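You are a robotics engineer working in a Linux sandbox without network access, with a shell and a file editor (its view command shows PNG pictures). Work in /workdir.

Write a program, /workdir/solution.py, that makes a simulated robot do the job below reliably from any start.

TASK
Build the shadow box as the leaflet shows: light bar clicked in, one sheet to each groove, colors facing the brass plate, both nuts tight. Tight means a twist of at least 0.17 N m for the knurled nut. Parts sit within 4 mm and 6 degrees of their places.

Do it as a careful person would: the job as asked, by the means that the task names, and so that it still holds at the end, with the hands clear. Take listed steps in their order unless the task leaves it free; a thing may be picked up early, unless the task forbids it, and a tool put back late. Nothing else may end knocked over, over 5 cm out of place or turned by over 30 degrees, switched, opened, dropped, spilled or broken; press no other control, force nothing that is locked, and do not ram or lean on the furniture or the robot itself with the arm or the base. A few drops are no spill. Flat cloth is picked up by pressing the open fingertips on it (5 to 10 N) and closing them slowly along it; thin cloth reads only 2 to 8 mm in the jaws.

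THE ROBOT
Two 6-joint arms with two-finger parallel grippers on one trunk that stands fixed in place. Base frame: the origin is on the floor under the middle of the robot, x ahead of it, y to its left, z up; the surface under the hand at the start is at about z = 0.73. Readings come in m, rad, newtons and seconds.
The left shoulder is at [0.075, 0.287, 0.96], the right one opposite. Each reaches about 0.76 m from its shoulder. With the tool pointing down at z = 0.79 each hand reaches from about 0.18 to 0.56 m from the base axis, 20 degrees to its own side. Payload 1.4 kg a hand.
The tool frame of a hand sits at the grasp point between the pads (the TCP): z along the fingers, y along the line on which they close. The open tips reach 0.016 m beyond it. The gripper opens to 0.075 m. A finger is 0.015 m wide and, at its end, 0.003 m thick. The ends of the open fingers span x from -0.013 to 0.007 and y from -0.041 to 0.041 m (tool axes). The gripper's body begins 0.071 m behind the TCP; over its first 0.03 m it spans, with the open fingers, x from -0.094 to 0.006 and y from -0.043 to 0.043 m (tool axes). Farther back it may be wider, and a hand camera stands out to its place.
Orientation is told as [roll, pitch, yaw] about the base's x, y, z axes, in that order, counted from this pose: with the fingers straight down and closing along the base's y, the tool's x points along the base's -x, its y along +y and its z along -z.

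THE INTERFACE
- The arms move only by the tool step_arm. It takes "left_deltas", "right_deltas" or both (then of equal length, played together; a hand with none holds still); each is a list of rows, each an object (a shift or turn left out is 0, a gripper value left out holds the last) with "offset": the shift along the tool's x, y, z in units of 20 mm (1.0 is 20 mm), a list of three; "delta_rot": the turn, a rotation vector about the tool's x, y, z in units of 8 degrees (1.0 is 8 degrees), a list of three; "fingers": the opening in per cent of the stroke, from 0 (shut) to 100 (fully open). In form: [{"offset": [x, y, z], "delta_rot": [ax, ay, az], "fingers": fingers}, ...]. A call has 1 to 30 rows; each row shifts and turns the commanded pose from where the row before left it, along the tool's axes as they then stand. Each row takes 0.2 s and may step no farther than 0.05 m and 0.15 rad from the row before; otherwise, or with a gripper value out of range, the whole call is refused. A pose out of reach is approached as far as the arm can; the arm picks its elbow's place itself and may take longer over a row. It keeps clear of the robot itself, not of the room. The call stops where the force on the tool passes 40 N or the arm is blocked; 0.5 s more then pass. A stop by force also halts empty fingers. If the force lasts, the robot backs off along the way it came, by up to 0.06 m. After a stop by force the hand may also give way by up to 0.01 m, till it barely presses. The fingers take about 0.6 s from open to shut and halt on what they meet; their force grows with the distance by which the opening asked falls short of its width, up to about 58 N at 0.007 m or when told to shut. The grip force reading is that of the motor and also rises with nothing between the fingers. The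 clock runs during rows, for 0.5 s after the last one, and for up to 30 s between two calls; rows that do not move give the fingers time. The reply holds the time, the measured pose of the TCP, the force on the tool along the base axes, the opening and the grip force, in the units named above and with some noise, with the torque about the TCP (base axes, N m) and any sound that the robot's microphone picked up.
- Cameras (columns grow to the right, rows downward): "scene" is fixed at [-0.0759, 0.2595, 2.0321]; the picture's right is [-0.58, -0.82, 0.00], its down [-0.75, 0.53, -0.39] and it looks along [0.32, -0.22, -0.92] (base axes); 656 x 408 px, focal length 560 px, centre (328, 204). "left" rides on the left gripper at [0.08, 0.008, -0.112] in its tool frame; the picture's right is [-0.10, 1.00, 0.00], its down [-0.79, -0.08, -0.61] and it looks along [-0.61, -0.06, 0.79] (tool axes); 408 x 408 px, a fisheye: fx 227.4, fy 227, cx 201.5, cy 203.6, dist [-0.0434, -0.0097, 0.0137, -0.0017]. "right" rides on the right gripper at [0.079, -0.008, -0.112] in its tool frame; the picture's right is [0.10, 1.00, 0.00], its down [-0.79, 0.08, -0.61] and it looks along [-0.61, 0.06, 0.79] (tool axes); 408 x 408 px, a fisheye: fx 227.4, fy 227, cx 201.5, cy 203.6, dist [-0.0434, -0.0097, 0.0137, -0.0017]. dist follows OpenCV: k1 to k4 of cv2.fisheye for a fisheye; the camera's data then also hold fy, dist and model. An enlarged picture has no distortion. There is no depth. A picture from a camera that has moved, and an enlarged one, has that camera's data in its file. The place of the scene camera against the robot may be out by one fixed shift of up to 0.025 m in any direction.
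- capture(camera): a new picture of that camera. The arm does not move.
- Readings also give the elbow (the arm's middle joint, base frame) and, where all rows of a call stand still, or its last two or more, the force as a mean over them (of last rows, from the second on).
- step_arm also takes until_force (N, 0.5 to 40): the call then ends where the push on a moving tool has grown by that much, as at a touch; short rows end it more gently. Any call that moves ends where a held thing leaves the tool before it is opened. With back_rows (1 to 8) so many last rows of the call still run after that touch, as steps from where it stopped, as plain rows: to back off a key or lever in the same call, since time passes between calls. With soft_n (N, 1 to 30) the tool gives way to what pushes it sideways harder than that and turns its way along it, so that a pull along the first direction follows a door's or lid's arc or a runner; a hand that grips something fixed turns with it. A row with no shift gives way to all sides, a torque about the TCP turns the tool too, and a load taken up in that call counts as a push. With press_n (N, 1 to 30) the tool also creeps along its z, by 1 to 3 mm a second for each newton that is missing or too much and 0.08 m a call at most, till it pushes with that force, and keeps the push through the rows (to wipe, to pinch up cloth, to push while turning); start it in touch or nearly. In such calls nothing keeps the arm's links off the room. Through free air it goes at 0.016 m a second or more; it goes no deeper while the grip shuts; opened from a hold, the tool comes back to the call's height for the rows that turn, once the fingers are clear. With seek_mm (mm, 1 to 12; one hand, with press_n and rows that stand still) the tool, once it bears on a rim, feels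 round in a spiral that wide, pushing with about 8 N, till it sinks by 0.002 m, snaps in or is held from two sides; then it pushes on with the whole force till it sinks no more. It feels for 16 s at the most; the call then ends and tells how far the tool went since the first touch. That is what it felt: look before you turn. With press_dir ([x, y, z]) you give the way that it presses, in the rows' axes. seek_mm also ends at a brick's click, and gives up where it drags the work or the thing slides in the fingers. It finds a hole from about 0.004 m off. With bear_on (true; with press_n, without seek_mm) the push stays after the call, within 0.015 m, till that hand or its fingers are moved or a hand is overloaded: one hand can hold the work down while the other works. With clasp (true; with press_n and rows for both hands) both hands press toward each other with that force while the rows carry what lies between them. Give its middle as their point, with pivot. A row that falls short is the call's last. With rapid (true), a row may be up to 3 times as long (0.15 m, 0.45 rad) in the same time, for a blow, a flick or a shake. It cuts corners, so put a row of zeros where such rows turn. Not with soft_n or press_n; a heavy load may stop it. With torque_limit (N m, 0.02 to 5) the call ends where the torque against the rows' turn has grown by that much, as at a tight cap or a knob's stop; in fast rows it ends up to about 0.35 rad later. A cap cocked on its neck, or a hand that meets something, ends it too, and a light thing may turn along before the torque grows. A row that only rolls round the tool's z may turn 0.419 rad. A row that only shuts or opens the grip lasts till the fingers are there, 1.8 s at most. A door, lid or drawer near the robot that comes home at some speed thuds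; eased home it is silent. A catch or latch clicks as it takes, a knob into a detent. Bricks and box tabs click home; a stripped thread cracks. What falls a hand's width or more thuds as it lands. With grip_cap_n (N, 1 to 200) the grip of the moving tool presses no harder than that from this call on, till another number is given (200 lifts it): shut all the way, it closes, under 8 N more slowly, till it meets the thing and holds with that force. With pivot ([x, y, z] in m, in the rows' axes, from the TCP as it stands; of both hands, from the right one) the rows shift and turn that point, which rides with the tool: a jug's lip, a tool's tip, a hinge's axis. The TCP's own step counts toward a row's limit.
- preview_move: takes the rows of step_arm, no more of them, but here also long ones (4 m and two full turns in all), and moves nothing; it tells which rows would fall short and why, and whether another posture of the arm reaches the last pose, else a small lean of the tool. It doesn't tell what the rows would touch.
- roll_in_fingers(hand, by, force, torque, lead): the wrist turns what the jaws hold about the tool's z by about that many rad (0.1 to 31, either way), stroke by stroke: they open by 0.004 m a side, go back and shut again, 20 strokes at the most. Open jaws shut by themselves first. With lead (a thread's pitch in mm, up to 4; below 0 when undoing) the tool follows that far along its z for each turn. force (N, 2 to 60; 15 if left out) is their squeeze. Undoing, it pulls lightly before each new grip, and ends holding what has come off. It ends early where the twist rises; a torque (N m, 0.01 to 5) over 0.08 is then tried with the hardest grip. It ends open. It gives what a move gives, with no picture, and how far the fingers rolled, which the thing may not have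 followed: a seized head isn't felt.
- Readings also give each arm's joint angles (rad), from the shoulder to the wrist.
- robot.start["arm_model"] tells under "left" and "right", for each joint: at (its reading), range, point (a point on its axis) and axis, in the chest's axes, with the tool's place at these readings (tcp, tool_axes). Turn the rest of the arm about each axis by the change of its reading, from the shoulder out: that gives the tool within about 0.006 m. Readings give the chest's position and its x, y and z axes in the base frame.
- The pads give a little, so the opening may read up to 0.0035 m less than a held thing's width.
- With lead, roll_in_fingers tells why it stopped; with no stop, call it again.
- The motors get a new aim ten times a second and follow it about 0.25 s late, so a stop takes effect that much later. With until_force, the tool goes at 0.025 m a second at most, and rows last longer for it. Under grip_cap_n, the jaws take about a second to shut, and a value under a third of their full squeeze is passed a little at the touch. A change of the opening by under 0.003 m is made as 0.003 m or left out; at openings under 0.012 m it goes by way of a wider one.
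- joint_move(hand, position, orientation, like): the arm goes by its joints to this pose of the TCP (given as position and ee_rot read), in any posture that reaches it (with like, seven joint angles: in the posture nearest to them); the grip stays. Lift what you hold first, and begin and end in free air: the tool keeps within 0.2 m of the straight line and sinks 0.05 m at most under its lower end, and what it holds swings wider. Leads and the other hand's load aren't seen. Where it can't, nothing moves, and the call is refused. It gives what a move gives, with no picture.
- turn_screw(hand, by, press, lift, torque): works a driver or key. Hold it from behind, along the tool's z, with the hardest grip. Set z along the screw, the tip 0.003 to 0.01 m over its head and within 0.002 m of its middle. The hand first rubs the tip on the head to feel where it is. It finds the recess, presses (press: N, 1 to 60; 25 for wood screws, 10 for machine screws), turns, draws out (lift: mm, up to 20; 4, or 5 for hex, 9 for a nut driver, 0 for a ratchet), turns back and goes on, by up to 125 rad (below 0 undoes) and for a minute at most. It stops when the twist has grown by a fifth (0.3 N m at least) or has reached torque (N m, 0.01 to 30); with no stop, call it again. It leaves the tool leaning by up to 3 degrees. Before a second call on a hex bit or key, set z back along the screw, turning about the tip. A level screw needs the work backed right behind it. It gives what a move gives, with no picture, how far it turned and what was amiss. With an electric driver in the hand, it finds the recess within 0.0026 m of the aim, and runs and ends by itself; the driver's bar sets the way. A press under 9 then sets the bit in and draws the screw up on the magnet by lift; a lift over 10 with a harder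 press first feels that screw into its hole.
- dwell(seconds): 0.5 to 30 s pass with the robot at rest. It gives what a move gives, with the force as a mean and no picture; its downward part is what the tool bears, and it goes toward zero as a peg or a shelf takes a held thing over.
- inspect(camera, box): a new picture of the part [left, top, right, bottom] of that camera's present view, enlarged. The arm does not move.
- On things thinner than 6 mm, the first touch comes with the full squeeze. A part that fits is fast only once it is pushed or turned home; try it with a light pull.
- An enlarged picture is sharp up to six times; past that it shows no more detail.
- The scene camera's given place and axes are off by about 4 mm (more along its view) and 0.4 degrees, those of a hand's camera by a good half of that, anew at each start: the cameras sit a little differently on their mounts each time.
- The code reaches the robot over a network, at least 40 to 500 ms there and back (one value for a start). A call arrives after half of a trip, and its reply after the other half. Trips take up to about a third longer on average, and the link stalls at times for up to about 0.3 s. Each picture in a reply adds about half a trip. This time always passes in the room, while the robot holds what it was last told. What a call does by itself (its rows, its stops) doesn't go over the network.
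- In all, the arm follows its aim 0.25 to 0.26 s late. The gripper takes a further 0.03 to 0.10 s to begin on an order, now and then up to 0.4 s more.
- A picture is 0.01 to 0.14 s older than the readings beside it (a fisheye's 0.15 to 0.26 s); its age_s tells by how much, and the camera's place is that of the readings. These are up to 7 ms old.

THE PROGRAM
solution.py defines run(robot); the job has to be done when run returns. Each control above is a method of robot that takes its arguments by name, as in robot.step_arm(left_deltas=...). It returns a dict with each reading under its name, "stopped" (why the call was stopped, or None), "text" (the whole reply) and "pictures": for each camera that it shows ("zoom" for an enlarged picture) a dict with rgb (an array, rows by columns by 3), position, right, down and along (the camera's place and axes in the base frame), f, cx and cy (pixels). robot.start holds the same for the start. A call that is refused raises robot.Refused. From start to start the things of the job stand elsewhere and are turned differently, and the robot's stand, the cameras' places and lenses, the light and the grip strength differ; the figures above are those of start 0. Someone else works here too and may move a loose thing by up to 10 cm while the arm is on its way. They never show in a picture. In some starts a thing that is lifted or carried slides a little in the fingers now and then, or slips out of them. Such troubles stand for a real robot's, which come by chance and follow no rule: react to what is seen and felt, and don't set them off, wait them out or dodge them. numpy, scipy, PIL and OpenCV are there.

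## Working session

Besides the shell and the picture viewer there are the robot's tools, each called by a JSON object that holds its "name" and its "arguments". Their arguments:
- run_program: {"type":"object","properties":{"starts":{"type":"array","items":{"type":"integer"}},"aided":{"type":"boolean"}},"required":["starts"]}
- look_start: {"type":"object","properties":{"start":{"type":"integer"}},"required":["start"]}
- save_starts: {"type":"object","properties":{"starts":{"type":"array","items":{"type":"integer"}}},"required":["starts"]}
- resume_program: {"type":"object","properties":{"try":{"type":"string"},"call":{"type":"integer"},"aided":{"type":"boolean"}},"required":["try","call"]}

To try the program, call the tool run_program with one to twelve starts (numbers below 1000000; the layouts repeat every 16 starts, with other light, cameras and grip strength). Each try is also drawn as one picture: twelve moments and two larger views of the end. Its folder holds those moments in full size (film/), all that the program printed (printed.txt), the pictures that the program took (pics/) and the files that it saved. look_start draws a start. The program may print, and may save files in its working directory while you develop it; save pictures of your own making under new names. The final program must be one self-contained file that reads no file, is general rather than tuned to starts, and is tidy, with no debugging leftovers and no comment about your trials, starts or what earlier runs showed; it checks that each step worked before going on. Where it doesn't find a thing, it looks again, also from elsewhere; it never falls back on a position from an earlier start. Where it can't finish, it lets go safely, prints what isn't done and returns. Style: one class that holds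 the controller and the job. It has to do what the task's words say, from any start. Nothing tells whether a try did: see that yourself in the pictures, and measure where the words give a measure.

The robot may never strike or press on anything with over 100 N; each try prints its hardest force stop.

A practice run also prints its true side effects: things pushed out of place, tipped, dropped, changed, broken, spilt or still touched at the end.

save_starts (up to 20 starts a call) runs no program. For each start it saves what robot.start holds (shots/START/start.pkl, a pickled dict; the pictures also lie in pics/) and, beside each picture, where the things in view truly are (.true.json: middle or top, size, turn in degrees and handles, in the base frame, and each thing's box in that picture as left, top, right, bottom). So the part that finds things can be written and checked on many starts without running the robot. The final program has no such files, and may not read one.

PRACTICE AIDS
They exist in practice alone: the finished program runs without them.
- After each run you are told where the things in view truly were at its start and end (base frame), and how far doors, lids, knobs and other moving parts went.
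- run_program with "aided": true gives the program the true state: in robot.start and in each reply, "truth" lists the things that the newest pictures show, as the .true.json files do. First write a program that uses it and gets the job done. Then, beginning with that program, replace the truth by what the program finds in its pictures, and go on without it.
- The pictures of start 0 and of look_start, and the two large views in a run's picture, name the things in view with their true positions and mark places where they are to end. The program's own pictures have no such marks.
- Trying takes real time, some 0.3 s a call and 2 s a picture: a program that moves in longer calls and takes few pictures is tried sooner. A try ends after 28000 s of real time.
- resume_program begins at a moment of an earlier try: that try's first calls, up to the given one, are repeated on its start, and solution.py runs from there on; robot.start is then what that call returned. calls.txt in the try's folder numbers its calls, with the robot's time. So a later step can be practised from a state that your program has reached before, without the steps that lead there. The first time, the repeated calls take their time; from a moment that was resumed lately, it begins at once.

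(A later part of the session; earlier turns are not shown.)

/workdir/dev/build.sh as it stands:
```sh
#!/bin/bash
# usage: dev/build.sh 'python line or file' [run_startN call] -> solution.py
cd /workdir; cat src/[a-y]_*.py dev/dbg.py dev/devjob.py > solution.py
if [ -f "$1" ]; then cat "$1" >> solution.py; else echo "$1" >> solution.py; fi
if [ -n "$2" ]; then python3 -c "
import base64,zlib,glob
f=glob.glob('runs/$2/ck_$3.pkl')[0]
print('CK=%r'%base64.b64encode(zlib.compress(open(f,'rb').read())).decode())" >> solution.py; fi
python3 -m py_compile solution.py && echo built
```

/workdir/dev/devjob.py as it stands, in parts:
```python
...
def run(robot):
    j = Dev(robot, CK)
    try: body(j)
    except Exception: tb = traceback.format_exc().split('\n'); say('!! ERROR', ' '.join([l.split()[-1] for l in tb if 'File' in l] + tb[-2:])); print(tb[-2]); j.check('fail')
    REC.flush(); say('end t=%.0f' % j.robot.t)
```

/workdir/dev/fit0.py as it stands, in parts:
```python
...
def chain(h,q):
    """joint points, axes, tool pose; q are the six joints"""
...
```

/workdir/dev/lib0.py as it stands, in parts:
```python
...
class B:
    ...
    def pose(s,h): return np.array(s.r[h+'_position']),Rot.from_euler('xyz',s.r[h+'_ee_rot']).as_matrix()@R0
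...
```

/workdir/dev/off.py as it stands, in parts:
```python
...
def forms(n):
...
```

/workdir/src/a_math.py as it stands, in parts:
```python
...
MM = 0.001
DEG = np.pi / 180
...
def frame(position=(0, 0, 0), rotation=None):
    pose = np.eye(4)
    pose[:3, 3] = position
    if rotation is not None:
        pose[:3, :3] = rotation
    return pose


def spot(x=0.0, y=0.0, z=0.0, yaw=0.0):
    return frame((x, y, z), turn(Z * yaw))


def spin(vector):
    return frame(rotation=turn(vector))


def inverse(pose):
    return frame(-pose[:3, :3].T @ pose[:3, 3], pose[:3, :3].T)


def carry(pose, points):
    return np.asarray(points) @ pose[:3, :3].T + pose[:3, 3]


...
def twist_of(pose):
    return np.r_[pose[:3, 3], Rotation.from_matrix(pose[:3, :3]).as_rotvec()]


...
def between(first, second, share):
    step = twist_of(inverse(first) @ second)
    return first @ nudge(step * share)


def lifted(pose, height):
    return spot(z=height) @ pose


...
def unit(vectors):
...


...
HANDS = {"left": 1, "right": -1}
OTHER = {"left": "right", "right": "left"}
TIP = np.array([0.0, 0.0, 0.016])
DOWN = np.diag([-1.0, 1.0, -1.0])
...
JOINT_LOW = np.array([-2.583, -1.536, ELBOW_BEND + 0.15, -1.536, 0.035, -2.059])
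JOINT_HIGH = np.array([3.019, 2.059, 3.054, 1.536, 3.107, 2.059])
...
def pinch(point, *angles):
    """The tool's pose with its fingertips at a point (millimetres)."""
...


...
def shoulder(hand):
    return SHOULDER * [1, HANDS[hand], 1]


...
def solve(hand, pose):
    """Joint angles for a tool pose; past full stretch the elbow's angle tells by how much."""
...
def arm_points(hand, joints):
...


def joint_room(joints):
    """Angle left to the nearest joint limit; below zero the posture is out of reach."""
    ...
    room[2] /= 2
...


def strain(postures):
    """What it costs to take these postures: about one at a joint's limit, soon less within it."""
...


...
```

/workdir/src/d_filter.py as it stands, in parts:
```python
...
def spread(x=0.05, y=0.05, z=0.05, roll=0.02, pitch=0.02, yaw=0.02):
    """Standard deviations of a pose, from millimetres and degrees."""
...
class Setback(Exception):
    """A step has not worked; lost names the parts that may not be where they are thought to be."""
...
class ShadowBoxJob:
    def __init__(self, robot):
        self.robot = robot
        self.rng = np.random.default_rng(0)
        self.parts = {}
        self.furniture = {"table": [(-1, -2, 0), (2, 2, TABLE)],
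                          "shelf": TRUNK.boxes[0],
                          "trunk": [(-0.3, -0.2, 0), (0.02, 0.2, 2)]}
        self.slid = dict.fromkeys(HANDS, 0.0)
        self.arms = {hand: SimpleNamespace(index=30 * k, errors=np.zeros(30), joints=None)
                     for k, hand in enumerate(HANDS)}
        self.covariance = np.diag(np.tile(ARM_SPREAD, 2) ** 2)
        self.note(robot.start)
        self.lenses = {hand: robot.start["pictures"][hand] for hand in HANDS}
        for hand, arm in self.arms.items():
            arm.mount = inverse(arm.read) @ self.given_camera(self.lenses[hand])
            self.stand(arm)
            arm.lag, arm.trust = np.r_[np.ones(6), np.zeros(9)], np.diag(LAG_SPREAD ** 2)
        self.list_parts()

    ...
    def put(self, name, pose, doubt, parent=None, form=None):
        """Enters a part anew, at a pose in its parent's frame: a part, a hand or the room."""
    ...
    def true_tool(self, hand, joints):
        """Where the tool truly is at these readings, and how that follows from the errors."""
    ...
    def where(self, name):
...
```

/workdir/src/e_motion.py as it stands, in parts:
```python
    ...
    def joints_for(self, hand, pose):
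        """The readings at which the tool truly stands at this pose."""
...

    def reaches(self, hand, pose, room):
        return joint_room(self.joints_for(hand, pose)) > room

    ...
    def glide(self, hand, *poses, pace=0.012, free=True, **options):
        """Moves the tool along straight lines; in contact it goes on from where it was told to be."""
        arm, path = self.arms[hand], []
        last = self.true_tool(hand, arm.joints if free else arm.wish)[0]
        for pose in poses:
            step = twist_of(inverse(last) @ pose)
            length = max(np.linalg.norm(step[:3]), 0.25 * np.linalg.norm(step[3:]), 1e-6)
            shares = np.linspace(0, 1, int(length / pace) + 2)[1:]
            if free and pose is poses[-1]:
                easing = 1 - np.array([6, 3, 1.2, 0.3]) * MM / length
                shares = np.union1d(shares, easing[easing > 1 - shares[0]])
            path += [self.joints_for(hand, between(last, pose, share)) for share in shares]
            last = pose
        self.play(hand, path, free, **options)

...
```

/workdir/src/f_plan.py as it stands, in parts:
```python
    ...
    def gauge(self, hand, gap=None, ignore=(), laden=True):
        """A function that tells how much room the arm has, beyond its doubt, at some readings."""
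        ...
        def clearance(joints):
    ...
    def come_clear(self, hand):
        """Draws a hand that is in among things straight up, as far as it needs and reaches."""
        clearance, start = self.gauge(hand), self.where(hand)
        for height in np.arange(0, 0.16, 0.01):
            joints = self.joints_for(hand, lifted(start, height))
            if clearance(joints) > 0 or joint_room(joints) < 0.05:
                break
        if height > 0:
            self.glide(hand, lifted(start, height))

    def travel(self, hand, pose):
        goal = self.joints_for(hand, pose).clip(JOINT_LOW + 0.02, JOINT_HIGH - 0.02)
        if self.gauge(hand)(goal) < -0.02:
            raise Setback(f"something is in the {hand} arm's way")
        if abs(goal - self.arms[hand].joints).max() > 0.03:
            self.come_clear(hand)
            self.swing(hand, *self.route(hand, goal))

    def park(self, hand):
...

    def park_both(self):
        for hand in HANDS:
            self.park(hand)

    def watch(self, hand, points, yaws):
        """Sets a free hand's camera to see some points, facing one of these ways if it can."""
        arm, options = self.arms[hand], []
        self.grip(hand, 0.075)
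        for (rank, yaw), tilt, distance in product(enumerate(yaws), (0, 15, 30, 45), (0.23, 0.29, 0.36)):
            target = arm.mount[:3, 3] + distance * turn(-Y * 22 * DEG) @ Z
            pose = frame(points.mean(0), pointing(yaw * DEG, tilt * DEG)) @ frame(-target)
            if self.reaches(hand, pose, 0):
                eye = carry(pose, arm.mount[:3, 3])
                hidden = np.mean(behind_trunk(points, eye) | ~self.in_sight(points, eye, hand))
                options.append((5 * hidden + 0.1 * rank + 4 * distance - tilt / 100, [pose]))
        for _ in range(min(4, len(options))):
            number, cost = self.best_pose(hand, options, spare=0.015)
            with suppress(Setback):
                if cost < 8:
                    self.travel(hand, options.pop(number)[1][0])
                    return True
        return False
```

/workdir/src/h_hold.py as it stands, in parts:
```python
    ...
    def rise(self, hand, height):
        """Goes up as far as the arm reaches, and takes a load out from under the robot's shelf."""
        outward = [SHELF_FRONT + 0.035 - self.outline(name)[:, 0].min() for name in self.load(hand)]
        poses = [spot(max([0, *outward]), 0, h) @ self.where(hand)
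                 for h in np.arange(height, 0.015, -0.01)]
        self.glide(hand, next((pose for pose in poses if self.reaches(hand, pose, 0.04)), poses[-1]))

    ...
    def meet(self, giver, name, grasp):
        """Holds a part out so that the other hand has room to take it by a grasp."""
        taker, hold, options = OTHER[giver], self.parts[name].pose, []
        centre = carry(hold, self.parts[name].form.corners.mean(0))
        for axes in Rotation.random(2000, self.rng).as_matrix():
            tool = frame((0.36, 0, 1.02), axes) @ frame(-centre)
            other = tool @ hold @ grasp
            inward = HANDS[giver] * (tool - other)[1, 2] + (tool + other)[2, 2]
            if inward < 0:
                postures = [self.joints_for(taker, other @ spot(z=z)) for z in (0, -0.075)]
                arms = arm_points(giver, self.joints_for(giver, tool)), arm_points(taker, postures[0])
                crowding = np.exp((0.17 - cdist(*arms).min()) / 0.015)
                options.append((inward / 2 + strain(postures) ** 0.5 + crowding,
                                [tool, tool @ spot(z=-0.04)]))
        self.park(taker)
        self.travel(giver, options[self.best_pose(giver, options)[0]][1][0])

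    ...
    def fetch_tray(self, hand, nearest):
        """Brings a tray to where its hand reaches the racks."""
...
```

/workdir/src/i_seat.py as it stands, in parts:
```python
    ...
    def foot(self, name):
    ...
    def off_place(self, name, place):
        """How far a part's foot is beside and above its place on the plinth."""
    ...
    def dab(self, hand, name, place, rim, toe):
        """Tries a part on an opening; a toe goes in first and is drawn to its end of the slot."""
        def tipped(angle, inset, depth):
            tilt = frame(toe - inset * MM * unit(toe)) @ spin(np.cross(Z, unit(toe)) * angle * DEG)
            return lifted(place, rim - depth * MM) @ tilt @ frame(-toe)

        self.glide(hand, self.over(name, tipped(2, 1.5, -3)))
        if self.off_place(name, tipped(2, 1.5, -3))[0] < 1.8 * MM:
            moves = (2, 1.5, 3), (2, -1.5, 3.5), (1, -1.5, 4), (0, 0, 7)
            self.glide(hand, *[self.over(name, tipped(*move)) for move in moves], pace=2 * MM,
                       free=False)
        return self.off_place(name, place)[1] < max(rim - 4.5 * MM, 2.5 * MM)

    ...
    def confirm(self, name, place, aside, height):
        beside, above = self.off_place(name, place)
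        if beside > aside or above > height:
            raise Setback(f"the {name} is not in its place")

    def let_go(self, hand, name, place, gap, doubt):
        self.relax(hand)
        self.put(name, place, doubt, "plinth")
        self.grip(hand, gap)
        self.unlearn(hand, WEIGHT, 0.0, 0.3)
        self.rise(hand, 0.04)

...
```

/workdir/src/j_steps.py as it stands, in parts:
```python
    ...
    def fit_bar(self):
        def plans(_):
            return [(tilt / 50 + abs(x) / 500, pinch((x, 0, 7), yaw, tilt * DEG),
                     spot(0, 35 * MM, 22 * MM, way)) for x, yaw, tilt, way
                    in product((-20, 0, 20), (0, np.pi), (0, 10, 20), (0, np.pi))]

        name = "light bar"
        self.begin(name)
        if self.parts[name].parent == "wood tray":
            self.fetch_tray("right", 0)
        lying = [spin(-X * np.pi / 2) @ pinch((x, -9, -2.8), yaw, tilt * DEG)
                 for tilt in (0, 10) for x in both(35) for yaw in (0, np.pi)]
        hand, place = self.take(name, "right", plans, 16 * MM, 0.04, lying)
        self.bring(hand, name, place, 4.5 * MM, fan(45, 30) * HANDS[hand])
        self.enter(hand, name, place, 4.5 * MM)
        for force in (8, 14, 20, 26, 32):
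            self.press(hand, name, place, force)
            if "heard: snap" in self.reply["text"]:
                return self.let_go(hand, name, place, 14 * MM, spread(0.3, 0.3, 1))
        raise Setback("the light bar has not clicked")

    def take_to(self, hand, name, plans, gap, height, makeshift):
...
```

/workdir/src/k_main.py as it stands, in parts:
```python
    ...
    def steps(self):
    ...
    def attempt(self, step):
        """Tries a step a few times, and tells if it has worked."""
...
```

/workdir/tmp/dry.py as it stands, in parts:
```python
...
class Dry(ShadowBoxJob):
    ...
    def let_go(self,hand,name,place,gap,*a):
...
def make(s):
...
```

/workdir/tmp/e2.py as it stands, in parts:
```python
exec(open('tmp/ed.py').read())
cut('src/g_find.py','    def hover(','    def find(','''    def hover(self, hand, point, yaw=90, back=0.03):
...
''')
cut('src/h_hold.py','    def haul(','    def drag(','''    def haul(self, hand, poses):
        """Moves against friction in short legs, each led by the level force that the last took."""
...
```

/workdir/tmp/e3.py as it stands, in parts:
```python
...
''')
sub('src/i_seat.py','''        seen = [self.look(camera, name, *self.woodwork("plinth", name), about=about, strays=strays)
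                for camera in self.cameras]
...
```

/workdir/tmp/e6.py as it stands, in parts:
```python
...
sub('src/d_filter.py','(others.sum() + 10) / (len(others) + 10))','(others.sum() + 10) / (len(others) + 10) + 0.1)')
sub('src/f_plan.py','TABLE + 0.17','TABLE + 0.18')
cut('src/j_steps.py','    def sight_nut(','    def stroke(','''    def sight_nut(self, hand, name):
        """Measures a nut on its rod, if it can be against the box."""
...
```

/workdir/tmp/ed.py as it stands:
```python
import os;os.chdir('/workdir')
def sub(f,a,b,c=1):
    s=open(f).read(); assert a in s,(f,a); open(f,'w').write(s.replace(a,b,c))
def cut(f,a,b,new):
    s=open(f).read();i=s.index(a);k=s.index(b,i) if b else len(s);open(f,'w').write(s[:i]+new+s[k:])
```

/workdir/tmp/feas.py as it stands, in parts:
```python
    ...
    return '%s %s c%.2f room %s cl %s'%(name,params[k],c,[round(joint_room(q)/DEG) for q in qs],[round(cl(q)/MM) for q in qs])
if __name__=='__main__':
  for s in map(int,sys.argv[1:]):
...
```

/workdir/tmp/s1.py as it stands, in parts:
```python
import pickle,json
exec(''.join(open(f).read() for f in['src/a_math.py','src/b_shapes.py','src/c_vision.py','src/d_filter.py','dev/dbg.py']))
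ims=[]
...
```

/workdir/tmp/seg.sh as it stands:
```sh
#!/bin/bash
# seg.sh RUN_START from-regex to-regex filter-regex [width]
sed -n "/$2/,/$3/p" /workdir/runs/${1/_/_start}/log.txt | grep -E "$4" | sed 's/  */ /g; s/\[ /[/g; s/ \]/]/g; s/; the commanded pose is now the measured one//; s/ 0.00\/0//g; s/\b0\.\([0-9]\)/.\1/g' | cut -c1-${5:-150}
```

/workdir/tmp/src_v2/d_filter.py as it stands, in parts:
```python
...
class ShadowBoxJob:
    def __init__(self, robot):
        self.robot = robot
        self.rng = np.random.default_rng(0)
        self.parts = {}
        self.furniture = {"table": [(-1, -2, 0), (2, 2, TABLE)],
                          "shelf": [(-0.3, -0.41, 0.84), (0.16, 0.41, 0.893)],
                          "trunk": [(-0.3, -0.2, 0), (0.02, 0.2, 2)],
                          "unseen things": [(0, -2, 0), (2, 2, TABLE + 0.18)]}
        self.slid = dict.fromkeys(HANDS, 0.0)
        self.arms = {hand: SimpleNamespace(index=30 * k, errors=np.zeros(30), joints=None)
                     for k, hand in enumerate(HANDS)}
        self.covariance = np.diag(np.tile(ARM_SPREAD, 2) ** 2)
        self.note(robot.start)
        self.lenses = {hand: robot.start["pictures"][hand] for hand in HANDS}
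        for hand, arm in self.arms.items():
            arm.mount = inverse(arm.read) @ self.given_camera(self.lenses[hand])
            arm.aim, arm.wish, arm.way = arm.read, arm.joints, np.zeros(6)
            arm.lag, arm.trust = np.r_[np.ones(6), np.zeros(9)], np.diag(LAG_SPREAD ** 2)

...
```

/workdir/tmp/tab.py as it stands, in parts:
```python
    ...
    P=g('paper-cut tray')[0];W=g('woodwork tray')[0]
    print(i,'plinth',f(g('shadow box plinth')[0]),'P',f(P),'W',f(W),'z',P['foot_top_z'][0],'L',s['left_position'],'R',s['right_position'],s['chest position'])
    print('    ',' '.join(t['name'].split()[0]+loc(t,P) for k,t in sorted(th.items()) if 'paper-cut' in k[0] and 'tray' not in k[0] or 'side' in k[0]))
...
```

```bash
cd /workdir && sed -n '/def best_pose/,/return best, least/p' tmp/src_041/f_plan.py; cat > tmp/ck.py <<'EOF'
import sys;sys.path.insert(0,'tmp')
from dry import *
def load(run,n,cls=Dry):
    d=pickle.load(open('/workdir/runs/%s/ck_%d.pkl'%(run.replace('_','_start'),n),'rb'))
    j=make(0);j.__class__=cls;forms={n:p.form for n,p in j.parts.items()};d.pop('lenses');j.__dict__.update(d)
    for n,p in j.parts.items(): p.form=forms[n]
    return j
EOF
cat > tmp/t1.py <<'EOF'
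from ck import *
j=load('046_28',263);name='back board';hand='right'
print(np.round(j.arms[hand].errors[:6]/DEG,1),np.round(j.arms[hand].errors[6:12]/DEG,2))
place=spot(0,42*MM,26*MM);here=j.where(name);pl=j.where('plinth');cl=j.gauge(hand,.014,[name],False)
for x in (-30,0,30):
  for tilt in range(0,41,10):
    g=pinch((x,0,100),np.pi,tilt*DEG);qs=[j.joints_for(hand,p@g) for p in (here,lifted(here,.035),pl@place,lifted(pl@place,.122))]
    print(x,tilt,[(round(joint_room(q)/DEG),1+int(np.argmin(np.minimum(q-JOINT_LOW,JOINT_HIGH-q))),round(cl(q)/MM)) for q in qs])
EOF
python3 tmp/t1.py
```

```text
    def best_pose(self, hand, options, gap=None, ignore=(), spare=0.0):
        """Of options (cost, poses to be reached), the number of the one with the most room."""
        clearance = self.gauge(hand, gap, ignore, laden=False)
        postures = [[self.joints_for(hand, pose) for pose in poses] for _, poses in options]
        costs = [cost + np.exp(-min(map(joint_room, joints)) / (4 * DEG))
                 for (cost, _), joints in zip(options, postures)]
        best, least = None, np.inf
        for number in np.argsort(costs):
            cost = costs[number]
            for joints in postures[number]:
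                if cost < least:
                    cost += np.exp((spare - clearance(joints)) / (2 * MM))
            if cost < least:
                best, least = number, cost
        return best, least
[ 0.2  0.1  0.5 -2.1  0.5 -5. ] [-0.    0.05  0.01  0.17  0.46 -0.  ]
-30 0 [(8, 4, 30), (-1, 4, 30), (4, 4, 12), (-29, 4, 30)]
-30 10 [(7, 4, 30), (-3, 4, 30), (18, 4, 21), (-19, 4, 30)]
-30 20 [(3, 4, 30), (-7, 4, 30), (24, 4, 27), (0, 4, 30)]
-30 30 [(-2, 4, 30), (-16, 4, 30), (30, 4, 22), (15, 4, 30)]
-30 40 [(-16, 4, 28), (-21, 4, 30), (35, 5, 14), (24, 4, 30)]
0 0 [(8, 4, 30), (-1, 4, 30), (11, 4, 20), (-26, 4, 30)]
0 10 [(5, 4, 30), (-5, 4, 30), (22, 4, 30), (-15, 4, 30)]
0 20 [(0, 4, 30), (-15, 4, 30), (28, 4, 30), (4, 4, 30)]
0 30 [(-12, 4, 30), (-20, 4, 30), (33, 4, 30), (16, 4, 30)]
0 40 [(-20, 4, 19), (-26, 4, 22), (37, 5, 30), (26, 4, 30)]
30 0 [(8, 4, 30), (-2, 4, 30), (16, 4, 30), (-23, 4, 30)]
30 10 [(2, 4, 30), (-12, 4, 30), (26, 4, 30), (-5, 4, 30)]
30 20 [(-7, 4, 30), (-18, 4, 30), (31, 4, 25), (7, 4, 30)]
30 30 [(-17, 4, 23), (-23, 4, 23), (35, 4, 20), (16, 4, 30)]
30 40 [(-25, 4, 9), (-30, 4, 11), (38, 5, 13), (24, 4, 30)]
```

```bash
cd /workdir && grep -n -B12 -A8 "leant on" runs/046_start25/log.txt | grep -E "move|leant|grip|see" | cut -c1-150 | sed 's/  */ /g'; grep -l "leant" runs/0[34]*/log.txt; grep -h "leant" runs/0[34]*/log.txt | cut -c1-120; grep -B14 -A3 "meet the other arm" runs/046_start26/log.txt | grep -E "move|meet|grip|watch|==" | cut -c1-150 | sed 's/  */ /g'
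```

```text
88- see[70] right q0.79 n153 s0.9 light bar [-0.8 3.1 0.9] [-0.04 -0.07 0.43] 
89- move#130 right rows 5 at [ 323 -235 777] lag [ 0.3 -0.9 -1. -0. 0.1 0.4] F [0.5 0.6 0.7] Tz -0.02 gap 27.6
90- see[71] right q0.82 n271 s2.0 light bar [-0.9 -0.6 -0. ] [ 0.08 -0.21 0.22] 
91- move#132 right rows 7 at [ 324 -236 756] lag [ 1.6 -0.7 0.5 -0. -0.1 -0.3] F [0. 0.2 1.6] Tz 0.02 gap 27.6
92- grip right 0.0 -> 17.8 (56 N)
93- move#134 right rows 1 at [ 324 -236 756] lag [ 0.1 -0.2 0.1 -0. 0. 0.1] F [-1. 0. -0.1] Tz -0.02 gap 17.8
95- move#135 right rows 13 at [ 323 -237 854] lag [-1. -0.3 -2.2 -0.1 0.1 -0.1] F [-0.1 0.8 -1.6] Tz -0.04 gap 17.8
98- move#137 right rows 35 at [ 363 -33 1003] lag [-0.6 -0.3 0.4 -0. -0. 0.3] F [-2.4 0.6 -0.2] Tz 0.02 gap 17.8
99- grip left 16.0 -> 15.8 (0 N)
100: #140 step_arm: the left forearm leant on something, up to 9 N
101- move#140 left rows 39 at [ 276 -9 1056] lag [ 0.6 -0.9 1.2 -0.2 0.1 -0. ] F [ 0.6 -0.2 1.7] Tz 0.04 gap 15.8
102- see[72] left q0.79 n267 s2.3 light bar [-0.9 -2.9 2.6] [ 1.1 0.43 -0.59] 
103- move#142 left rows 7 at [ 295 0 1052] lag [-1.4 1.4 1.8 -0.5 -0.1 -0.1] F [-0.6 -2.8 0.4] Tz 0.03 gap 15.8
104- see[73] left q0.70/0.71/0.71/0.71/0.71/0.44/0.47/0.54/0.49/0.18/0.13/0.28/0.24 n263 s0.2 light bar [-2.3 -1.2 -1.7] [-0.03 0.61 0.21] 
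105- move#144 left rows 9 at [ 325 8 1044] lag [-0.5 0.1 -0.5 0.3 0.2 -0.1] F [-0.2 -0.4 -0.1] Tz 0.01 gap 15.8
106- see[74] left q0.71/0.72/0.72/0.72/0.71 n267 s0.1 light bar [-0.1 -0.8 -0. ] [0.03 0.01 0.09] 
107- move#146 left rows 7 at [ 346 12 1042] lag [-0.8 -0.6 2.7 0. -0.6 0.3] F [-1.5 -2.2 0.1] Tz 0.05 gap 15.8
108- grip left 0.0 -> 8.1 (56 N)
runs/046_start25/log.txt
   #140 step_arm: the left forearm leant on something, up to 9 N
 move#243 right rows 1 at [352 -41 777] lag [-0. 0.4 1.3 0.1 -0. -0.1] F [-0.2 0.2 -1.2] Tz -0.01 gap 7.8
 move#244 right rows 3 at [351 -40 774] lag [-1.3 1.6 -1.3 0.3 0.1 -0.1] F [ 0. -0.2 9.4] Tz 0.07 gap 7.8
 move#245 right rows 1 at [352 -41 777] lag [ 0.3 0.1 1.1 0.1 -0. -0.2] F [ 0. -0.4 -0.5] Tz -0.01 gap 7.8
 move#246 right rows 3 at [350 -40 773] lag [-1.4 1.2 -3. 0.2 0.1 -0.1] F [-0.1 0.3 13.8] Tz 0.00 gap 7.8
 move#247 right rows 1 at [352 -42 775] lag [ 1.9 -1.6 2.6 -0.2 -0.3 -0.1] F [-2.7 -2.7 -0.7] Tz 0.01 gap 7.8
 grip right 14.0 -> 13.8 (0 N)
 move#249 right rows 8 at [354 -41 816] lag [ 1.7 0.8 0.1 0. 0. -0. ] F [ 1.4 1.3 -2. ] Tz -0.03 gap 13.8
== click in the light bar: checkpoint 250 t=360 cpu=44
 #251 step_arm: right hand out of reach, approached as far as the arm can: row 1 (row 1: the arm would meet the other arm; short by 0.009 m and 0.0 
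 move#251 right rows 17 at [353 -41 818] lag [0. 0. 0. 0. 0. 0.] F [ 1.6 0.7 -1.4] Tz 0.01 gap 13.8
```

```bash
cd /workdir && tmp/seg.sh 046_47 'set in the right side' 'set in the left side' 'see|pick|grip|!!|truth|front|step_arm' 130 | head -30;  tmp/seg.sh 046_47 'slide in the rabbit' 'slide in the front' 'see|rel|off|!!' 150 | head -40
```

```text
 grip left 26.0 -> 26.0 (0 N)
 see[79] left q0.74/.68 n219 s1.2 left side [2.1 -2.1 -1.1] [.03 .18 -.17] 
 see[80] left q0.75 n195 s0.6 left side [-.4 .3 .1] [.03 .04 -.1] 
 grip left .0 -> 13.6 (56 N)
 #197 step_arm: stopped in row 7 (left hand): the held thing left the tool
 truth#197 grooved side [304 195 801 -90 0]
!! left side: the left arm has stopped: stopped in row 7 (left hand): the held thing left the tool @fit_side>take_to>take>rise>gli
 ?? model off: cat [64. -11. 0.] front pane [-57. -9. 0.] moon [63. -6. 0.] fir [126. -8. 0.] rabbit [-122. -12. 0.] left side [18
 grip left .0 -> .0 (43 N)
 pick[82] left left side at [306. 201. 734.] -89 .77 .13 .30 .13 .26 ev 75/-57
 grip left 26.0 -> 26.0 (0 N)
 see[87] left q0.78 n215 s0.3 left side [.4 .7 .1] [0. -.14 .61] 
 see[88] left q0.77 n216 s0.3 left side [-0. -.1 .1] [-.03 0. -.1] 
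 grip left .0 -> 13.6 (56 N)
 truth#218 grooved side [304 195 847 -90 0]
 truth#219 grooved side [283 78 859 -92 0]
 grip right 75.0 -> 75.2 (0 N)
 see[89] right q0.75/.65/.69/.61 n1266 s2.0 left side [-2.2 -.6 -1.5] [.15 .37 -.23]; plinth [-1.1 -.7 -1.1] [-.06 -.2 .34] .77/86
 see[90] left q0.61/.70 n566 s1.4 left side [.5 -.4 .2] [-.07 -.18 .2]; plinth [-.7 -.8 .9] [-.09 .09 -.11] .70/305 .73/248 .77/13
 truth#224 grooved side [281 77 831 -92 0]
 see[91] right q0.72/.66/.65/.66 n1267 s2.3 left side [-.8 .5 .9] [.06 .15 -.28]; plinth [-.6 .3 -0.] [.01 .05 -.04] .76/871 .64/2
 see[92] left q0.73/.75 n569 s1.7 left side [.1 -.5 -.1] [-.07 .03 .26]; plinth [.1 -.4 -0.] [-.08 -.04 .11] .75/298 .78/271
 truth#228 grooved side [280 77 816 -92 0]
 truth#229 grooved side [281 77 809 -92 0]
 see[93] right q0.74/.74/.74/.74 n1233 s0.8 left side [.6 -.9 -.1] [-.13 -.32 -.19]; plinth [-.2 -0. -.3] [.03 -.02 -0.] .79/776 .
 see[94] left q0.69/.71 n553 s1.4 left side [-.2 .1 -0.] [-.04 .12 .17]; plinth [-.5 .1 -.3] [-.03 .02 -.03] .71/256 .71/297
 grip left 21.0 -> 21.6 (0 N)
 see[95] right q0.72/.72/.69/.72 n1317 s1.7 left side [0. -.8 -.1] [-.04 -.06 0.]; plinth [.2 -.3 -.1] [-.03 -.04 .11] .76/858 .63
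 see[163] right q0.66/.69 n169 s1.2 front pane [-.8 3.5 1.2] [.58 .05 -.04] 
 see[164] right q0.65/.67 n170 s0.4 front pane [.3 0. .3] [.05 .03 -.07] 
 see[165] left q0.81 n462 s2.7 front pane [-.2 -2. -5.5] [-.61 .25 .11]; plinth [.5 -2.9 -3.2] [-.44 .29 -.17] .87/235 .78/10 .58/38 .78/179
 rel [-1.1 1. 146.5] [.08 -.03 .44]
 see[166] right q0.66/.68 n457 s1.4 front pane [.4 .3 .3] [.09 .08 -.19]; plinth [-1.1 -.4 .7] [-.03 .2 -.02] .75/137 .68/65 .51/154 .82/101
 rel [-.2 1.5 146.] [.21 -.15 .26]
 see[167] left q0.78 n581 s1.0 front pane [.3 .4 -.1] [.03 -.01 .12]; plinth [.3 .4 -.1] [-.03 -.01 -.11] .86/231 .64/55 .72/106 .78/189
 rel [.2 -1.6 122.2] [-.19 -.09 .26]
 see[168] right q0.63/.64 n522 s1.1 front pane [.1 -.1 -.1] [-.04 .1 -.15]; plinth [-.7 -.5 .1] [-.06 .14 -.1] .77/137 .49/69 .52/176 .74/140
 rel [.7 -1.4 122.] [-.16 -.13 .21]
 off front pane [0. -0. -.2] [.1 -.1 -.05]
 off front pane [-.8 .7 108.4] [.21 .02 -.08]
 off front pane [-.1 -.2 98.5] [.09 -.08 -.07]
 off front pane [0. -.1 72.9] [.08 -.18 .03]
 off front pane [.1 -1.1 1.1] [.05 -.15 -.01]
 see[169] left q0.66/.69/.68/.69 n681 s1.4 front pane [-.2 .4 .1] [-.07 .16 -.06]; plinth [.5 .2 -.5] [-.03 .01 -.05] .82/82 .66/314 .61/171 .80/114
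 rel [-.6 -.9 1.7] [0. -.01 -.01]
 see[170] right q0.74/.74 n450 s0.5 front pane [.1 -0. 0.] [0. -.06 -.06]; plinth [-.5 -.2 .3] [.02 .03 .02] .88/71 .92/88 .46/98 .75/193
 rel [-0. -.8 1.5] [-.02 -.09 -.09]
 off front pane [-0. -.8 1.5] [-.02 -.09 -.09]
 see[171] left q0.68/.68/.68/.68 n757 s1.0 front pane [.2 .1 -.2] [-.22 0. -.01]; plinth [.2 .4 -.2] [-.03 .03 -.02] .78/98 .65/316 .61/173 .77/170
 rel [-0. -.4 -.1] [-.18 -.03 .01]
 off front pane [-0. -.4 -.1] [-.18 -.03 .01]
```

```bash
cd /workdir && cat tmp/rec.py | head -20; cat > tmp/t2.py <<'EOF'
from ck import *
def recs(run):
    f=open('/workdir/runs/%s/rec.pkl'%run.replace('_','_start'),'rb')
    try:
        while 1:
            r=pickle.load(f)
            if 'number' in r: yield r
    except EOFError: pass
if __name__=='__main__':
  import os;print(os.listdir('/workdir/runs/046_start25')[-6:],os.path.exists('/workdir/runs/046_start25/rec.pkl'))
  for r in recs('046_25'):
    if r['number']==72:
        for h in HANDS:
            p=frame(r['r'][h+'_position'],Rotation.from_euler('xyz',r['r'][h+'_ee_rot']).as_matrix()@DOWN);q=solve(h,p);print(h,np.round(q/DEG),np.round(chain(h,q)[0][2:5]/MM).tolist(),np.round(p[:3,:3].T,1).tolist())
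        break
EOF
python3 tmp/t2.py
```

```text
import pickle,glob,cv2
def records(run):
    L=[];f=open(glob.glob(f'/workdir/runs/{run}/rec.pkl')[0],'rb')
    while True:
        try:r=pickle.load(f)
        except Exception: return L
        if 'fit' in r: L[r['fit']].setdefault('fits',[]).append(r)
        else: L.append(r)
def pic(l): return dict(l['pic'],rgb=cv2.imdecode(l['pic']['rgb'],1))
['ck_174.pkl', 'ck_820.pkl', 'pics', 'ck_467.pkl', 'ck_121.pkl', 'film.png'] True
left [ 81.  30.  86.  83. 165. -36.] [[84.0, 149.0, 1188.0], [123.0, -95.0, 1135.0], [119.0, -71.0, 1065.0]] [[0.1, 0.6, 0.8], [0.3, -0.8, 0.5], [0.9, 0.2, -0.2]]
right [17. 27. 89. 73. 34. 99.] [[193.0, -258.0, 1195.0], [429.0, -184.0, 1143.0], [418.0, -188.0, 1070.0]] [[0.1, 0.6, 0.8], [0.9, 0.2, -0.3], [-0.3, 0.8, -0.6]]
```

```bash
cd /workdir && cat > tmp/e1.py <<'EOF'
exec(open('tmp/ed.py').read())
sub('src/e_motion.py','''    def reaches(self, hand, pose, room):''','''    def posture(self, hand, pose):
        """Like joints_for; at the wrist's limit the tool leans out about its tips or load's foot."""
        feet = [self.parts[name].pose[:3, 3] for name in self.load(hand)]
        pivot = frame(carry(pose, [*feet, TIP][0]))
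        axis = unit(np.cross(pose[:3, 3] - shoulder(hand), Z))
        for lean in np.arange(0, 10, 0.2) * DEG:
            joints = self.joints_for(hand, pivot @ spin(axis * lean) @ inverse(pivot) @ pose)
            if joints[3] < JOINT_HIGH[3] - 0.035:
                break
        if joint_room(joints) < -0.1:
            raise Setback(f"the {hand} arm does not reach there")
        return joints

    def reaches(self, hand, pose, room):''')
sub('src/e_motion.py','path += [self.joints_for(hand, between(last, pose, share)) for share in shares]','path += [self.posture(hand, between(last, pose, share)) for share in shares]')
sub('src/f_plan.py','''            joints = self.joints_for(hand, lifted(start, height))
            if clearance(joints) > 0 or joint_room(joints) < 0.05:''','''            joints = self.posture(hand, lifted(start, height))
            if clearance(joints) > 0 or joint_room(joints) < 0.03:''')
sub('src/f_plan.py','goal = self.joints_for(hand, pose).clip(JOINT_LOW + 0.02','goal = self.posture(hand, pose).clip(JOINT_LOW + 0.02')
sub('src/f_plan.py','''    def park_both(self):''','''    def stand_back(self, hand):
        with suppress(Setback):
            self.park(hand)

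    def park_both(self):''')
sub('src/h_hold.py','for h in np.arange(height, 0.015, -0.01)]','for h in np.arange(height, 0.025, -0.01)]')
sub('src/h_hold.py','''tool = frame((0.36, 0, 1.02), axes)''','''tool = frame((0.38, 0, 1.02), axes)''')
sub('src/h_hold.py','''                crowding = np.exp((0.17 - cdist(*arms).min()) / 0.015)
''','''                wrists = np.vstack([links[-1] for links in arms])
                crowding = np.exp(max(0.17 - cdist(*arms).min(), 0.21 - wrists[:, 0].min()) / 0.015)
''')
sub('src/i_seat.py','''        return self.off_place(name, place)[1] < max(rim - 4.5 * MM, 2.5 * MM)''','''        beside, above = self.off_place(name, place)
        return beside < 8 * MM and above < max(rim - 4.5 * MM, 2.5 * MM)''')
sub('src/i_seat.py','''        self.put(name, place, doubt, "plinth")
        self.park(OTHER[hand])''','''        self.put(name, place, doubt, "plinth")
        self.stand_back(OTHER[hand])''')
sub('src/j_steps.py','''                return self.let_go(hand, name, place, 14 * MM, spread(0.3, 0.3, 1))
''','''                self.let_go(hand, name, place, 14 * MM, spread(0.3, 0.3, 1))
                return self.stand_back(OTHER[hand])
''')
sub('src/k_main.py','''        with suppress(Setback):
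            self.park(hand)
''','''        self.stand_back(hand)
''')
sub('src/d_filter.py','"trunk": [(-0.3, -0.2, 0), (0.02, 0.2, 2)]','"trunk": [(-0.3, -0.2, 0), (0.05, 0.2, 2)]')
EOF
python3 tmp/e1.py && dev/build.sh '' && cat > tmp/t1.py <<'EOF'
from ck import *
class L(Dry):
    def posture(self,hand,pose):
        q=super().posture(hand,pose);a=np.linalg.norm(twist_of(inverse(self.true_tool(hand,q)[0])@pose)[3:])/DEG
        if a>.3:self.lean[self.stage]=max(self.lean.get(self.stage,0),round(a,1))
        return q
j=load('046_28',263,L);j.lean={}
for title,f in j.steps()[6:]:
    j.stage=title.split(' the ')[-1]
    try:f()
    except Setback as e: print('FAIL',title,e);break
print(j.lean,*dict.fromkeys(j.out))
EOF
(python3 tmp/t1.py; python3 tmp/fall.py 9:bar 25:bar 1:rim2 2:back) & python3 tmp/dry.py 0 5 9 12 28 ; wait
```

```text
built
{'back board': np.float64(3.2)}
0: rows 2926 62s | !tight release light bar -5.2
9:bar | 12s | !tight light bar 0.3 | r tip[35 -3  9] dir[ 0.  0. -1.] room 21 | !tight light bar -10.9 | l tip[-20   0   7] dir[ 0.9  0.  -0.3] room 28 | hands 16.0
25:bar | 11s | !tight light bar 0.2 | r tip[35 -3  9] dir[-0. -0. -1.] room 21 | !tight light bar -10.9 | l tip[-20   0   7] dir[ 0.8  0.1 -0.6] room 23 | hands 15.9
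1:rim2 | 13s | r tip[0 0 8] dir[ 0.  0. -1.] room 25 | !tight right nut -25.2 | l tip[0 0 3] dir[-0.  -0.8 -0.6] room 21 | hands -0.1 | !tight release right nut -2.3 | r tip[0 0 3] dir[ 0.  0. -1.] room 24
2:back | 10s | r tip[-64   0  15] dir[ 0.4 -0.6 -0.7] room 35 | FAIL the left arm does not reach there @['fit_sheet', 'take', 'set_right', 'pass_on', 'take_hold', 'take_hold', 'take_hold', 'travel']
5: rows 2704 60s | !tight light bar 0.4 | !tight release light bar -4.5 | squi none | cat none | rabb none
9: rows 3127 79s | !tight light bar 0.3 | !tight light bar -10.9 | fron none
12: rows 3112 88s
28: rows 3137 68s
```

```bash
cd /workdir && sed -i 's/"trunk": \[(-0.3, -0.2, 0), (0.05, 0.2, 2)\]/"trunk": [(-0.3, -0.2, 0), (0.02, 0.2, 2)]/' src/d_filter.py && cat > tmp/t2.py <<'EOF'
from ck import *
import glob,re
def recs(d):
    f=open(d+'/rec.pkl','rb')
    try:
        while 1:
            r=pickle.load(f)
            if 'number' in r: yield r
    except Exception: pass
for d in sorted(glob.glob('/workdir/runs/04[156]_start*')):
    best=(1,)
    for r in recs(d):
        for h in HANDS:
            p=frame(r['r'][h+'_position'],Rotation.from_euler('xyz',r['r'][h+'_ee_rot']).as_matrix()@DOWN);q=solve(h,p);a=arm_points(h,q);a=a[abs(a[:,1])<.16]
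            if len(a) and a[:,0].min()<best[0]: best=(a[:,0].min(),np.round(a[a[:,0].argmin()]/MM).astype(int).tolist(),r['tag'],h)
    print(d[-11:],*best[1:],end=' | ')
EOF
python3 tmp/t2.py & python3 tmp/dry.py 5 9; wait
```

```text
5: rows 2711 49s | !tight light bar 0.4 | !tight release light bar -4.5 | squi none | cat none | rabb none
9: rows 3186 72s | !tight light bar 0.3 | !tight light bar -10.9Traceback (most recent call last):
  File "/workdir/tmp/t2.py", line 12, in <module>
    for r in recs(d):
             ~~~~^^^
  File "/workdir/tmp/t2.py", line 4, in recs
    f=open(d+'/rec.pkl','rb')
FileNotFoundError: [Errno 2] No such file or directory: '/workdir/runs/041_start33/rec.pkl'
```

```bash
cd /workdir && sed -i "s/04\[156\]_start/046_start/" tmp/t2.py && python3 tmp/t2.py; du -sh runs; df -h /workdir | tail -1
```

```text
046_start23 [137, 152, 1156] back board left | 046_start25 [84, 149, 1188] light bar left | 046_start26 [167, 152, 1192] rabbit left | 046_start28 [142, 156, 1195] back board left | 046_start36 [156, 154, 1139] back board left | 046_start37 [126, 158, 1177] back board left | 046_start38 [147, -148, 1174] left nut right | 046_start47 [149, 151, 1175] right side left | 2.3G	runs
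/dev/vda        252G  3.8G   78G   5% /
```

```bash
cd /workdir && cat > tmp/e1.py <<'EOF'
exec(open('tmp/ed.py').read())
sub('src/d_filter.py','"trunk": [(-0.3, -0.2, 0), (0.02, 0.2, 2)]}','''"trunk": [(-0.3, -0.2, 0), (0.02, 0.2, 2)],
                          "chest": [(-0.3, -0.12, 0), (0.07, 0.12, 2)]}''')
sub('src/h_hold.py','0.21 - wrists[:, 0].min()','0.18 - wrists[:, 0].min()')
sub('src/h_hold.py','inward / 2 + strain(postures) ** 0.5 + crowding','inward / 2 + 3 * strain(postures) + crowding')
sub('src/h_hold.py','Rotation.random(2000, self.rng)','Rotation.random(3000, self.rng)')
EOF
python3 tmp/e1.py && dev/build.sh '' && (python3 tmp/fall.py 9:bar 25:bar 41:bar 2:back 1:moon 3:moon+ 18:back 1:rim 17:rim2 & python3 tmp/dry.py 9 25; wait) | cut -c1-230
```

```text
built
9:bar | 15s | !tight light bar 0.3 | r tip[35 -3  9] dir[ 0.  0. -1.] room 21 | !tight light bar -10.9 | l tip[-20   0   7] dir[ 1.   0.2 -0.1] room 13 | hands 16.0
25:bar | 9s | !tight light bar 0.2 | r tip[35 -3  9] dir[-0. -0. -1.] room 21 | !tight light bar -10.9 | l tip[-20   0   7] dir[ 0.8  0.1 -0.6] room 23 | hands 15.9
41:bar | 10s | !tight light bar 0.3 | r tip[35 -3  9] dir[ 0.  0. -1.] room 21 | !room  right 1 j6 | !tight light bar -10.9 | l tip[-20   0   7] dir[ 1.  -0.  -0.3] room 26 | hands 16.0
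2:back | 14s | r tip[-64   0  15] dir[ 0.4 -0.6 -0.7] room 35 | !tight back board -10.5 | l tip[-15   0 100] dir[ 0.8 -0.6 -0.1] room 7 | hands 18.6
9: rows 3190 81s | !tight light bar 0.3 | !tight light bar -10.9
1:moon | 24s | l tip[64  0 15] dir[-0.3  0.6 -0.8] room 23 | !tight moon -9.1 | r tip[ 15   0 100] dir[ 0.9  0.4 -0.2] room 8 | hands 22.2
3:moon+ | 10s | l tip[-64   0  39] dir[ 0.5 -0.6 -0.6] room 23 | r tip[ 30   0 100] dir[ 0.6  0.3 -0.7] room 36 | hands 28.5
18:back | 24s | r tip[-64   0  15] dir[ 0.4 -0.6 -0.7] room 35 | !room  left 1 j3 | !room  left -0 j3 | !room  left -0 j6 | !tight back board -10.5 | l tip[-15   0 100] dir[ 0.9 -0.5 -0. ] room 0 | hands 18.6 | !room  left 0 j6
1:rim | 8s | r tip[0 0 8] dir[ 0.3  0.4 -0.9] room 26 | l tip[0 0 3] dir[-0.2 -0.9 -0.4] room 22 | hands 6.6
17:rim2 | 10s | r tip[0 0 8] dir[ 0.  0. -1.] room 24 | !tight right nut -25.2 | l tip[0 0 3] dir[ 0.1 -0.6 -0.8] room 29 | hands -0.2 | !tight release right nut -2.3 | r tip[0 0 3] dir[ 0.  0. -1.] room 27
25: rows 3180 100s | !tight light bar 0.2 | !tight light bar -10.9
```

```bash
cd /workdir && cat > dev/e21.py <<'EOF'
def body(j):
    steps = dict(j.steps()); rng = np.random.default_rng(int(abs(j.robot.start['left_position'][0]) * 1e6))
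    for t in ['find the parts', 'turn the plinth', 'set in the right side', 'set in the left side']: assert j.attempt(steps[t])
    j.park_both(); j.fetch_tray('right', 0); assert j.attempt(steps['put on the lid'])
    for hand in ('right', 'left'):
        DROPS[hand + ' nut'] = [int(rng.integers(10, 17))]
        print(hand, j.attempt(steps['start the %s nut' % hand])); j.rise(hand, .03)
    j.park_both(); j.robot.capture(camera='scene')
EOF
dev/build.sh dev/e21.py
```

```text
built
```

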